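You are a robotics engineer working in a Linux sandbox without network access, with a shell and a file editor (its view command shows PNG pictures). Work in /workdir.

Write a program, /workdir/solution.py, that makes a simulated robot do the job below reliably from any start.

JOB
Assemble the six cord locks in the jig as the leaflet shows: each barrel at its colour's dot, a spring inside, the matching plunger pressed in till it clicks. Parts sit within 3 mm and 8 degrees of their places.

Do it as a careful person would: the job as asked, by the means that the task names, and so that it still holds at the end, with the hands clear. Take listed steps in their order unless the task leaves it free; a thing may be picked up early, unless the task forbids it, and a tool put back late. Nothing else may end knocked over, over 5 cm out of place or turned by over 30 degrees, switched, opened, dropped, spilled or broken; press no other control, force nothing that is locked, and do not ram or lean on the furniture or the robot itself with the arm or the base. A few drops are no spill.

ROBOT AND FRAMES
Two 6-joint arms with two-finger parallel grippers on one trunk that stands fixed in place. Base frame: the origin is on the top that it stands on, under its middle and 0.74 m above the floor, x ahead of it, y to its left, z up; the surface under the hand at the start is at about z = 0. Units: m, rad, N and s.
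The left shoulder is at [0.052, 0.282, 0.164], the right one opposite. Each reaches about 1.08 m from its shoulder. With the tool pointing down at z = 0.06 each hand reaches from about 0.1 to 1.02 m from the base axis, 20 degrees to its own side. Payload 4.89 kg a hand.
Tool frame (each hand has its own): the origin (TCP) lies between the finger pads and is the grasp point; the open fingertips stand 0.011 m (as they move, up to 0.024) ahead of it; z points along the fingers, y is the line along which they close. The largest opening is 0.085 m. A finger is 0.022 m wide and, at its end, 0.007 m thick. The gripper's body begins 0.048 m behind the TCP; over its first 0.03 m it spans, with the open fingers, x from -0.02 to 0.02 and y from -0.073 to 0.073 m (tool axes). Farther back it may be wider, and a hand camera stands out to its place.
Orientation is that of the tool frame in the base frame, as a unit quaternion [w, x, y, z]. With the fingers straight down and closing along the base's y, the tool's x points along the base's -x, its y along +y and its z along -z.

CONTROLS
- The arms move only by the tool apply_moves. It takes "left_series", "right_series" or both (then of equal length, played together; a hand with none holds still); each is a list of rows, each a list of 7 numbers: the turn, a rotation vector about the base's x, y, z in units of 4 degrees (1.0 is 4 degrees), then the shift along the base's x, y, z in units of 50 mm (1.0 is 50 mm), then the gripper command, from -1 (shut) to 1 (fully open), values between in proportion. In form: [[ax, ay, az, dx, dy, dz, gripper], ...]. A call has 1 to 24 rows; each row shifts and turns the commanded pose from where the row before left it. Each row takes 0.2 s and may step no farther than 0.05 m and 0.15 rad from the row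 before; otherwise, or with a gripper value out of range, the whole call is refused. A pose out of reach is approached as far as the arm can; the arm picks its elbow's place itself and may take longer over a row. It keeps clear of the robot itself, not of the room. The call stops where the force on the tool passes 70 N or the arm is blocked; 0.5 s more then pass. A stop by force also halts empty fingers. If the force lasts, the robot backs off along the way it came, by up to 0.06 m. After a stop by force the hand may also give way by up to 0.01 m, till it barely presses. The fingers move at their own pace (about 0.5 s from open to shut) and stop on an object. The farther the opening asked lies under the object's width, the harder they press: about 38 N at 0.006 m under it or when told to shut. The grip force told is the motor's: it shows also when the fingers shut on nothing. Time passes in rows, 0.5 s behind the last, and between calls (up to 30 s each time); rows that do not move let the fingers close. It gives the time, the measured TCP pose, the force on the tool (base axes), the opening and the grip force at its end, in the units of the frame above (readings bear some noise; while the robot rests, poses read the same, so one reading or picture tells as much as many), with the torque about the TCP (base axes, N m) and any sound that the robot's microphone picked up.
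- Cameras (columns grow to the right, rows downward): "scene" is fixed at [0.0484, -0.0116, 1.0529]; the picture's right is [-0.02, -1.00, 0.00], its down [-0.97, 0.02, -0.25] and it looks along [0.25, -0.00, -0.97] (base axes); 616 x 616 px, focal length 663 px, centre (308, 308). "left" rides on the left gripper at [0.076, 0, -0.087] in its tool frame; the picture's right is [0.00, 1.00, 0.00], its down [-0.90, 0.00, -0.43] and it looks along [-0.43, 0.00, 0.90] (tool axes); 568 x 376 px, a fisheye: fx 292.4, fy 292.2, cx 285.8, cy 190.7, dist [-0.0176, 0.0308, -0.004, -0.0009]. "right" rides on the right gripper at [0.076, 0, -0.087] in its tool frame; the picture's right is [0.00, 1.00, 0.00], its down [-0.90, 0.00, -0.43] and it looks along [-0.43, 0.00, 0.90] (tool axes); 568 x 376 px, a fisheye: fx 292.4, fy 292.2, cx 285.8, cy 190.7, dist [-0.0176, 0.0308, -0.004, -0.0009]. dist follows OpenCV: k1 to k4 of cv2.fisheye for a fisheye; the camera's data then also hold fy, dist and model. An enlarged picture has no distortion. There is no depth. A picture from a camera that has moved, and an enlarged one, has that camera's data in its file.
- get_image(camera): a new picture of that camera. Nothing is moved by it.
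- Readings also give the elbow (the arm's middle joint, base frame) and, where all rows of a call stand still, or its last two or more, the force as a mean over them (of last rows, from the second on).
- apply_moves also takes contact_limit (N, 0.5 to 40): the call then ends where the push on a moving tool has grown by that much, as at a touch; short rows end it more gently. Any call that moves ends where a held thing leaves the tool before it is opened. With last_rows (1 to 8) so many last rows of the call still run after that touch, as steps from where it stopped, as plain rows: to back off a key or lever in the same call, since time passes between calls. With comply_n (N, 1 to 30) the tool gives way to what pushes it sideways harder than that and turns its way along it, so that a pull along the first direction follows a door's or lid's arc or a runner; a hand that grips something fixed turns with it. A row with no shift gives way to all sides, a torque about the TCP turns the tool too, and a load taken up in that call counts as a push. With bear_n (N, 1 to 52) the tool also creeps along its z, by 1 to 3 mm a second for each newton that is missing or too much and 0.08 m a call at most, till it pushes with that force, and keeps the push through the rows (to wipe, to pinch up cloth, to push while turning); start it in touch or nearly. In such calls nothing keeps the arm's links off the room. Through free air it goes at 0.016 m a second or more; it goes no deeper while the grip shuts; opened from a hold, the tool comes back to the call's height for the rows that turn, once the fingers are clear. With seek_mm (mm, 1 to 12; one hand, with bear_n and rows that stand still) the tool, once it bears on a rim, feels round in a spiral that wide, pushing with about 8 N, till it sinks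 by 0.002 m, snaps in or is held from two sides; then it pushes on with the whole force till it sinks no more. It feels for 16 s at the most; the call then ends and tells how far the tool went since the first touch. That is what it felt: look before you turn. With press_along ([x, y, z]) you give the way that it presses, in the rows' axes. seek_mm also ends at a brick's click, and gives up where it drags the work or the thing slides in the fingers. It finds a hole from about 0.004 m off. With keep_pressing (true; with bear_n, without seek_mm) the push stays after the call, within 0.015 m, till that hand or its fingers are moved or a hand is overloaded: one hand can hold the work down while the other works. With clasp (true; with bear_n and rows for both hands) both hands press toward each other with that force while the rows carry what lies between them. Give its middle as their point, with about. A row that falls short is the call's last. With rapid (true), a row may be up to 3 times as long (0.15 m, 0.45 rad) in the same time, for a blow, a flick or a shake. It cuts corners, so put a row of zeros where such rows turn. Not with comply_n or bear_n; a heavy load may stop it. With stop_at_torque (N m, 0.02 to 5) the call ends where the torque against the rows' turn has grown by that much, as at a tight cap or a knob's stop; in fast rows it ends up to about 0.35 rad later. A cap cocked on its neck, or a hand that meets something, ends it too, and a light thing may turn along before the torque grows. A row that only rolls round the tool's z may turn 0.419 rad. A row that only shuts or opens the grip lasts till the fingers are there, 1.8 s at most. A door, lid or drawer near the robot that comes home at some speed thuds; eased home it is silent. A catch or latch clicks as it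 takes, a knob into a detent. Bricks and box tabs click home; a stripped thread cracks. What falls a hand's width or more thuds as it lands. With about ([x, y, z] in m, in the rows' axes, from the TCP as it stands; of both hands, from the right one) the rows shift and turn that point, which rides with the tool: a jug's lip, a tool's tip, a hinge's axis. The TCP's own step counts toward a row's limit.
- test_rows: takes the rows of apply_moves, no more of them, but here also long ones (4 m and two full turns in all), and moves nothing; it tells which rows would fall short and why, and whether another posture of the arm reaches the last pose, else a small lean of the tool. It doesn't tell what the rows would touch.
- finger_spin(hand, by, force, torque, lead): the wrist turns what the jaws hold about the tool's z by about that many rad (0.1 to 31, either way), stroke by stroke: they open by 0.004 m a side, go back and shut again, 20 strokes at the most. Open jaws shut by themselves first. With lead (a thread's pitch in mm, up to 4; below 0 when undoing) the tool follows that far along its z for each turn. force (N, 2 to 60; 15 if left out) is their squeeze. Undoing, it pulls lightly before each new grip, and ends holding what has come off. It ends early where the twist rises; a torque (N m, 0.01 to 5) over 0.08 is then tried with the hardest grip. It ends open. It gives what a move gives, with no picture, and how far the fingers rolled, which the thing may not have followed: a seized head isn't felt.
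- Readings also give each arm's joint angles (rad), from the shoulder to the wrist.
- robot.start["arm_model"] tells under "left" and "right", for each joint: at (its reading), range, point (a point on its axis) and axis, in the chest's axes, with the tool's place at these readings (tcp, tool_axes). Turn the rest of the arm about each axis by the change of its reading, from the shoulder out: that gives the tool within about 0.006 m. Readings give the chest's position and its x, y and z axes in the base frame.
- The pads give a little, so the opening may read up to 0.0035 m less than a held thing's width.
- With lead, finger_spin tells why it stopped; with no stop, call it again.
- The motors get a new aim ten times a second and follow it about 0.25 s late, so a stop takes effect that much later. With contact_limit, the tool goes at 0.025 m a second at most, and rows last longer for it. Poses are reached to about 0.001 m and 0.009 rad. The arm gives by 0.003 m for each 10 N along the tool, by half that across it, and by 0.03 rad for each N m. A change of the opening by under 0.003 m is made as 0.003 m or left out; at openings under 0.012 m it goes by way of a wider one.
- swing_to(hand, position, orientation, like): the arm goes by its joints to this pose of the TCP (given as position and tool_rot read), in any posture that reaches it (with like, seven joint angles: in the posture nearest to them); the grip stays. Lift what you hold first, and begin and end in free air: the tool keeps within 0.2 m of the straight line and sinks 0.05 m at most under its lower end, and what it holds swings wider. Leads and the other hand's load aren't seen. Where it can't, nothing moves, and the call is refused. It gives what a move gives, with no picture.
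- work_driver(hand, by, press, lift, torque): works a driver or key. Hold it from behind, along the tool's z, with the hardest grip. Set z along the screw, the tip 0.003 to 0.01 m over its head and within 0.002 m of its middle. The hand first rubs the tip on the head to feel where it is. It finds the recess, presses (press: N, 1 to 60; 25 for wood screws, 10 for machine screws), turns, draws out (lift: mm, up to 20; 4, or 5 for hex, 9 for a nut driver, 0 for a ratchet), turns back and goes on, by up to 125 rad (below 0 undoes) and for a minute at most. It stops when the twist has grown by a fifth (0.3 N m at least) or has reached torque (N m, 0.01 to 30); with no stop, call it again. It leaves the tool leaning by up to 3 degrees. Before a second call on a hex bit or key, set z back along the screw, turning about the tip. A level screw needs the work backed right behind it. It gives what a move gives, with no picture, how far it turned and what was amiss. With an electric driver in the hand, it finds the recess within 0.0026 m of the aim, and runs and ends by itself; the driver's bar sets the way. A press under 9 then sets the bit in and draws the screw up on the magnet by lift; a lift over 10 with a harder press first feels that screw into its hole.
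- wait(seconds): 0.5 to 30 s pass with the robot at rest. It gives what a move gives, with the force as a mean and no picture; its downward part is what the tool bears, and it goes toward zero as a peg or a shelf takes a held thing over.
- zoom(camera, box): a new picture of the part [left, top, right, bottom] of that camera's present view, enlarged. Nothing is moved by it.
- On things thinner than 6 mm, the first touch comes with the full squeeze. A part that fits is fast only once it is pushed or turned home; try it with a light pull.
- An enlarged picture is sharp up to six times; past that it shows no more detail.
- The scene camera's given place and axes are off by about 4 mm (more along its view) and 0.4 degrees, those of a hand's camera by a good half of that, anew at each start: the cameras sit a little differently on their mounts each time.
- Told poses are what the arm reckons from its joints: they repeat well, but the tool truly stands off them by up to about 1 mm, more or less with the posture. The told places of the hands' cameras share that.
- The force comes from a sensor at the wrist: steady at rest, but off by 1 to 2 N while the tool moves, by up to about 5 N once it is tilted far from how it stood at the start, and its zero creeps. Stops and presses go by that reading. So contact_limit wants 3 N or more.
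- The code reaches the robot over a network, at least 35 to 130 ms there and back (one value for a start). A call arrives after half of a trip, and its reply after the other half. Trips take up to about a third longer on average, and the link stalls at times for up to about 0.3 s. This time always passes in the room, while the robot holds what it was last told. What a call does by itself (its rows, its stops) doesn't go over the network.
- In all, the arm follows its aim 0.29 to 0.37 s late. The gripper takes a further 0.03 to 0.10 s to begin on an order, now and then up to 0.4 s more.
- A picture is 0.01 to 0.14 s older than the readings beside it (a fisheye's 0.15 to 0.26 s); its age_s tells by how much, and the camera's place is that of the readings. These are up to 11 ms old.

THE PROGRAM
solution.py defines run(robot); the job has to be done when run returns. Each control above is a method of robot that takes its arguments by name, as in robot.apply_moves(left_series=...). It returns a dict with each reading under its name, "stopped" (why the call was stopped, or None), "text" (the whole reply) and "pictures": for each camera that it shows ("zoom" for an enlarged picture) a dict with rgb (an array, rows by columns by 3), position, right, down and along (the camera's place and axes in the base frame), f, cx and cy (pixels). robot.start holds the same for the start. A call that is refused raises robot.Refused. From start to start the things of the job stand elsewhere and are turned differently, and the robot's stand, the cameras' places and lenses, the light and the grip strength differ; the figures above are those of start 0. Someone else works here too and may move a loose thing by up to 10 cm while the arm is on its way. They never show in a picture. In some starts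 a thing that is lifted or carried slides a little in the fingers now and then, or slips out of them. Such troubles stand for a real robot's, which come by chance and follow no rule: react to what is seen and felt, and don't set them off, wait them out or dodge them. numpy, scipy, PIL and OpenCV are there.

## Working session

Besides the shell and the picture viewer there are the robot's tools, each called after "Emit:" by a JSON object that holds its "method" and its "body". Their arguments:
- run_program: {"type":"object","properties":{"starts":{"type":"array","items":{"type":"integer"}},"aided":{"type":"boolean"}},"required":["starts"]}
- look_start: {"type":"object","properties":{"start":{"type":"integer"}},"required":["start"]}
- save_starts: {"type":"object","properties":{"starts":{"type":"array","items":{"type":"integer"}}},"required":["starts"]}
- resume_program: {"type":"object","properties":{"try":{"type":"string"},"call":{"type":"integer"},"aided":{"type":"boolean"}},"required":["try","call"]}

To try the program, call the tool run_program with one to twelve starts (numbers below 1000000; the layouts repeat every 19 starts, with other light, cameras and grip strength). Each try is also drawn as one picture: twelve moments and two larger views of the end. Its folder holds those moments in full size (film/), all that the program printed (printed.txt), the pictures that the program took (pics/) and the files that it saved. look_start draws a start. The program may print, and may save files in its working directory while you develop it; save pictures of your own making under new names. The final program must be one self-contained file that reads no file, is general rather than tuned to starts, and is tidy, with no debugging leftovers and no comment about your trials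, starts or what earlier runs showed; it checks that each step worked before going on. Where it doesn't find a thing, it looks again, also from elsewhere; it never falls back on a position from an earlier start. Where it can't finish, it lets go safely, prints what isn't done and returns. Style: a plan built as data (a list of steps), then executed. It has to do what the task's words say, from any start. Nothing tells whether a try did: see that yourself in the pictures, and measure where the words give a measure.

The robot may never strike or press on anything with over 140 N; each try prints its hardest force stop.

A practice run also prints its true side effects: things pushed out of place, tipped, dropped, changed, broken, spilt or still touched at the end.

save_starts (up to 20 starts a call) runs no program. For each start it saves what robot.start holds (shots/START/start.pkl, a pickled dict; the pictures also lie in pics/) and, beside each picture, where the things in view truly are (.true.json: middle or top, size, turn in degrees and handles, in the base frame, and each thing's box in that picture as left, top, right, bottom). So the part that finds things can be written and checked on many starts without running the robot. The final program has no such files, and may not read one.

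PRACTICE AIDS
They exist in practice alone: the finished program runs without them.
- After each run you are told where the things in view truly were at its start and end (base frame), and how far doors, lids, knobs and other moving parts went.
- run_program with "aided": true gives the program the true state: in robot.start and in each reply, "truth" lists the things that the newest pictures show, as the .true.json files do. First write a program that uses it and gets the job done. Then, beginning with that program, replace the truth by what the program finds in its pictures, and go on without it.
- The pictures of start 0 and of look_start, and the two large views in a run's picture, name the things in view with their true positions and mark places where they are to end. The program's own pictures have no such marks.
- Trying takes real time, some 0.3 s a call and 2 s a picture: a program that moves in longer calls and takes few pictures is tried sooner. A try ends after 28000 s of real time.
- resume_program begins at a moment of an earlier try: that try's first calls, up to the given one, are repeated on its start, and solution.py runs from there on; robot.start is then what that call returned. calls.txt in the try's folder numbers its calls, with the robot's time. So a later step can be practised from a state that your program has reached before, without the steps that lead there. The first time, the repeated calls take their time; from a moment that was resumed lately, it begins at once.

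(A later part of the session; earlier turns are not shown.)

View /workdir/v/a.png

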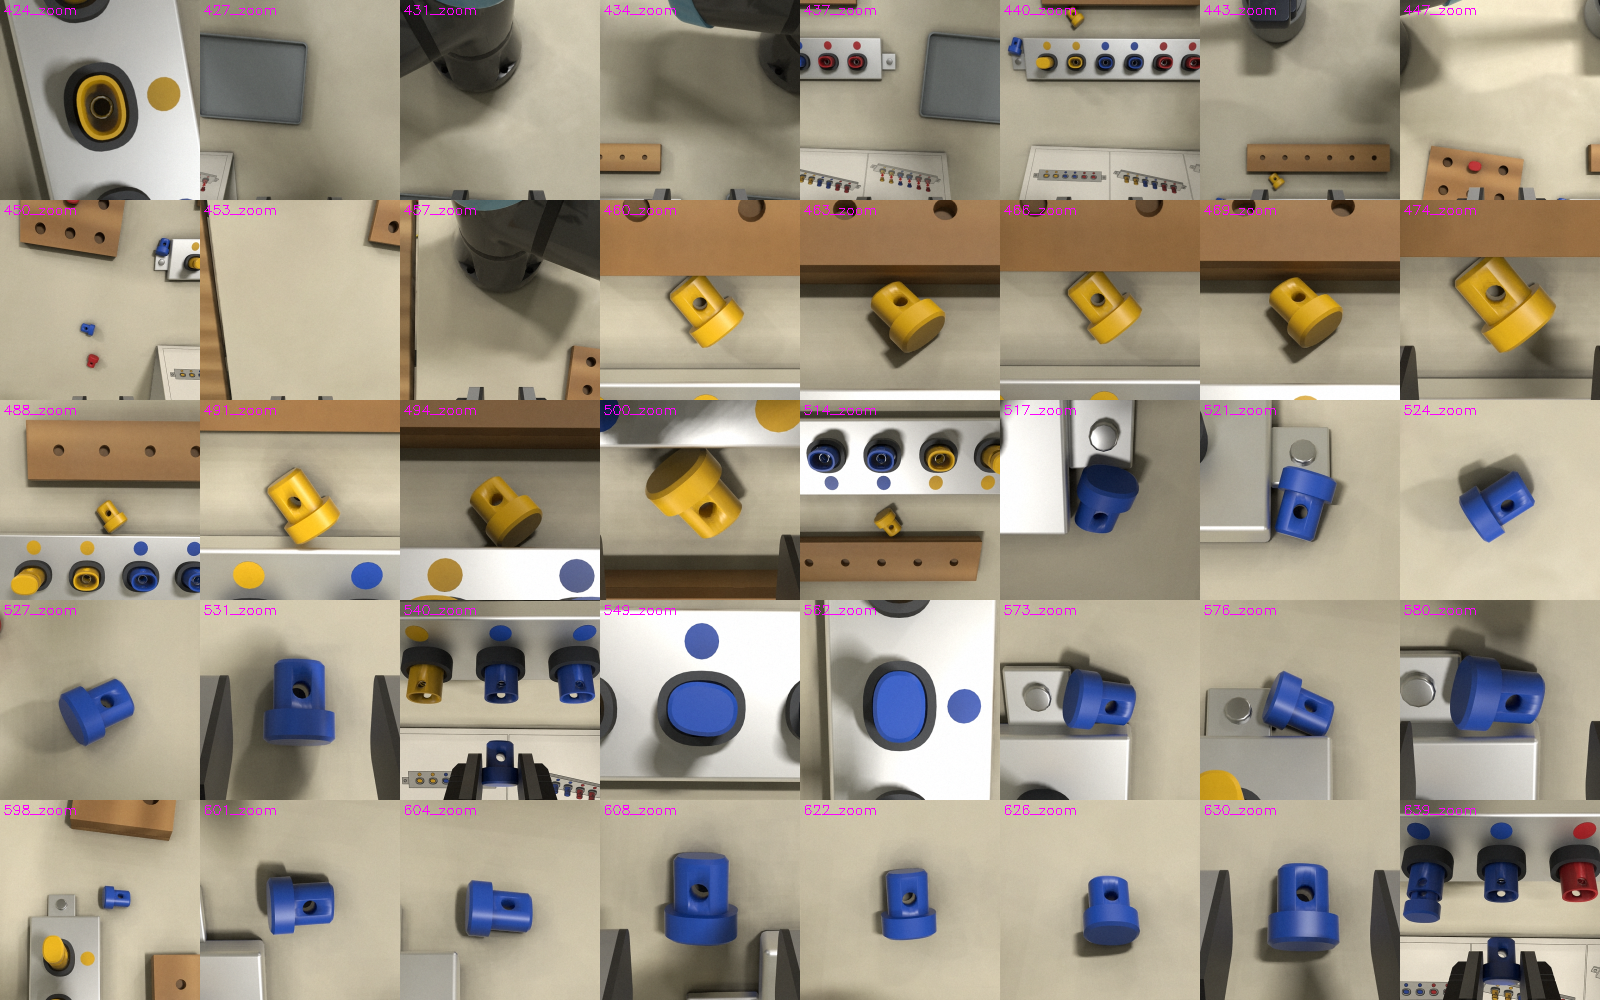

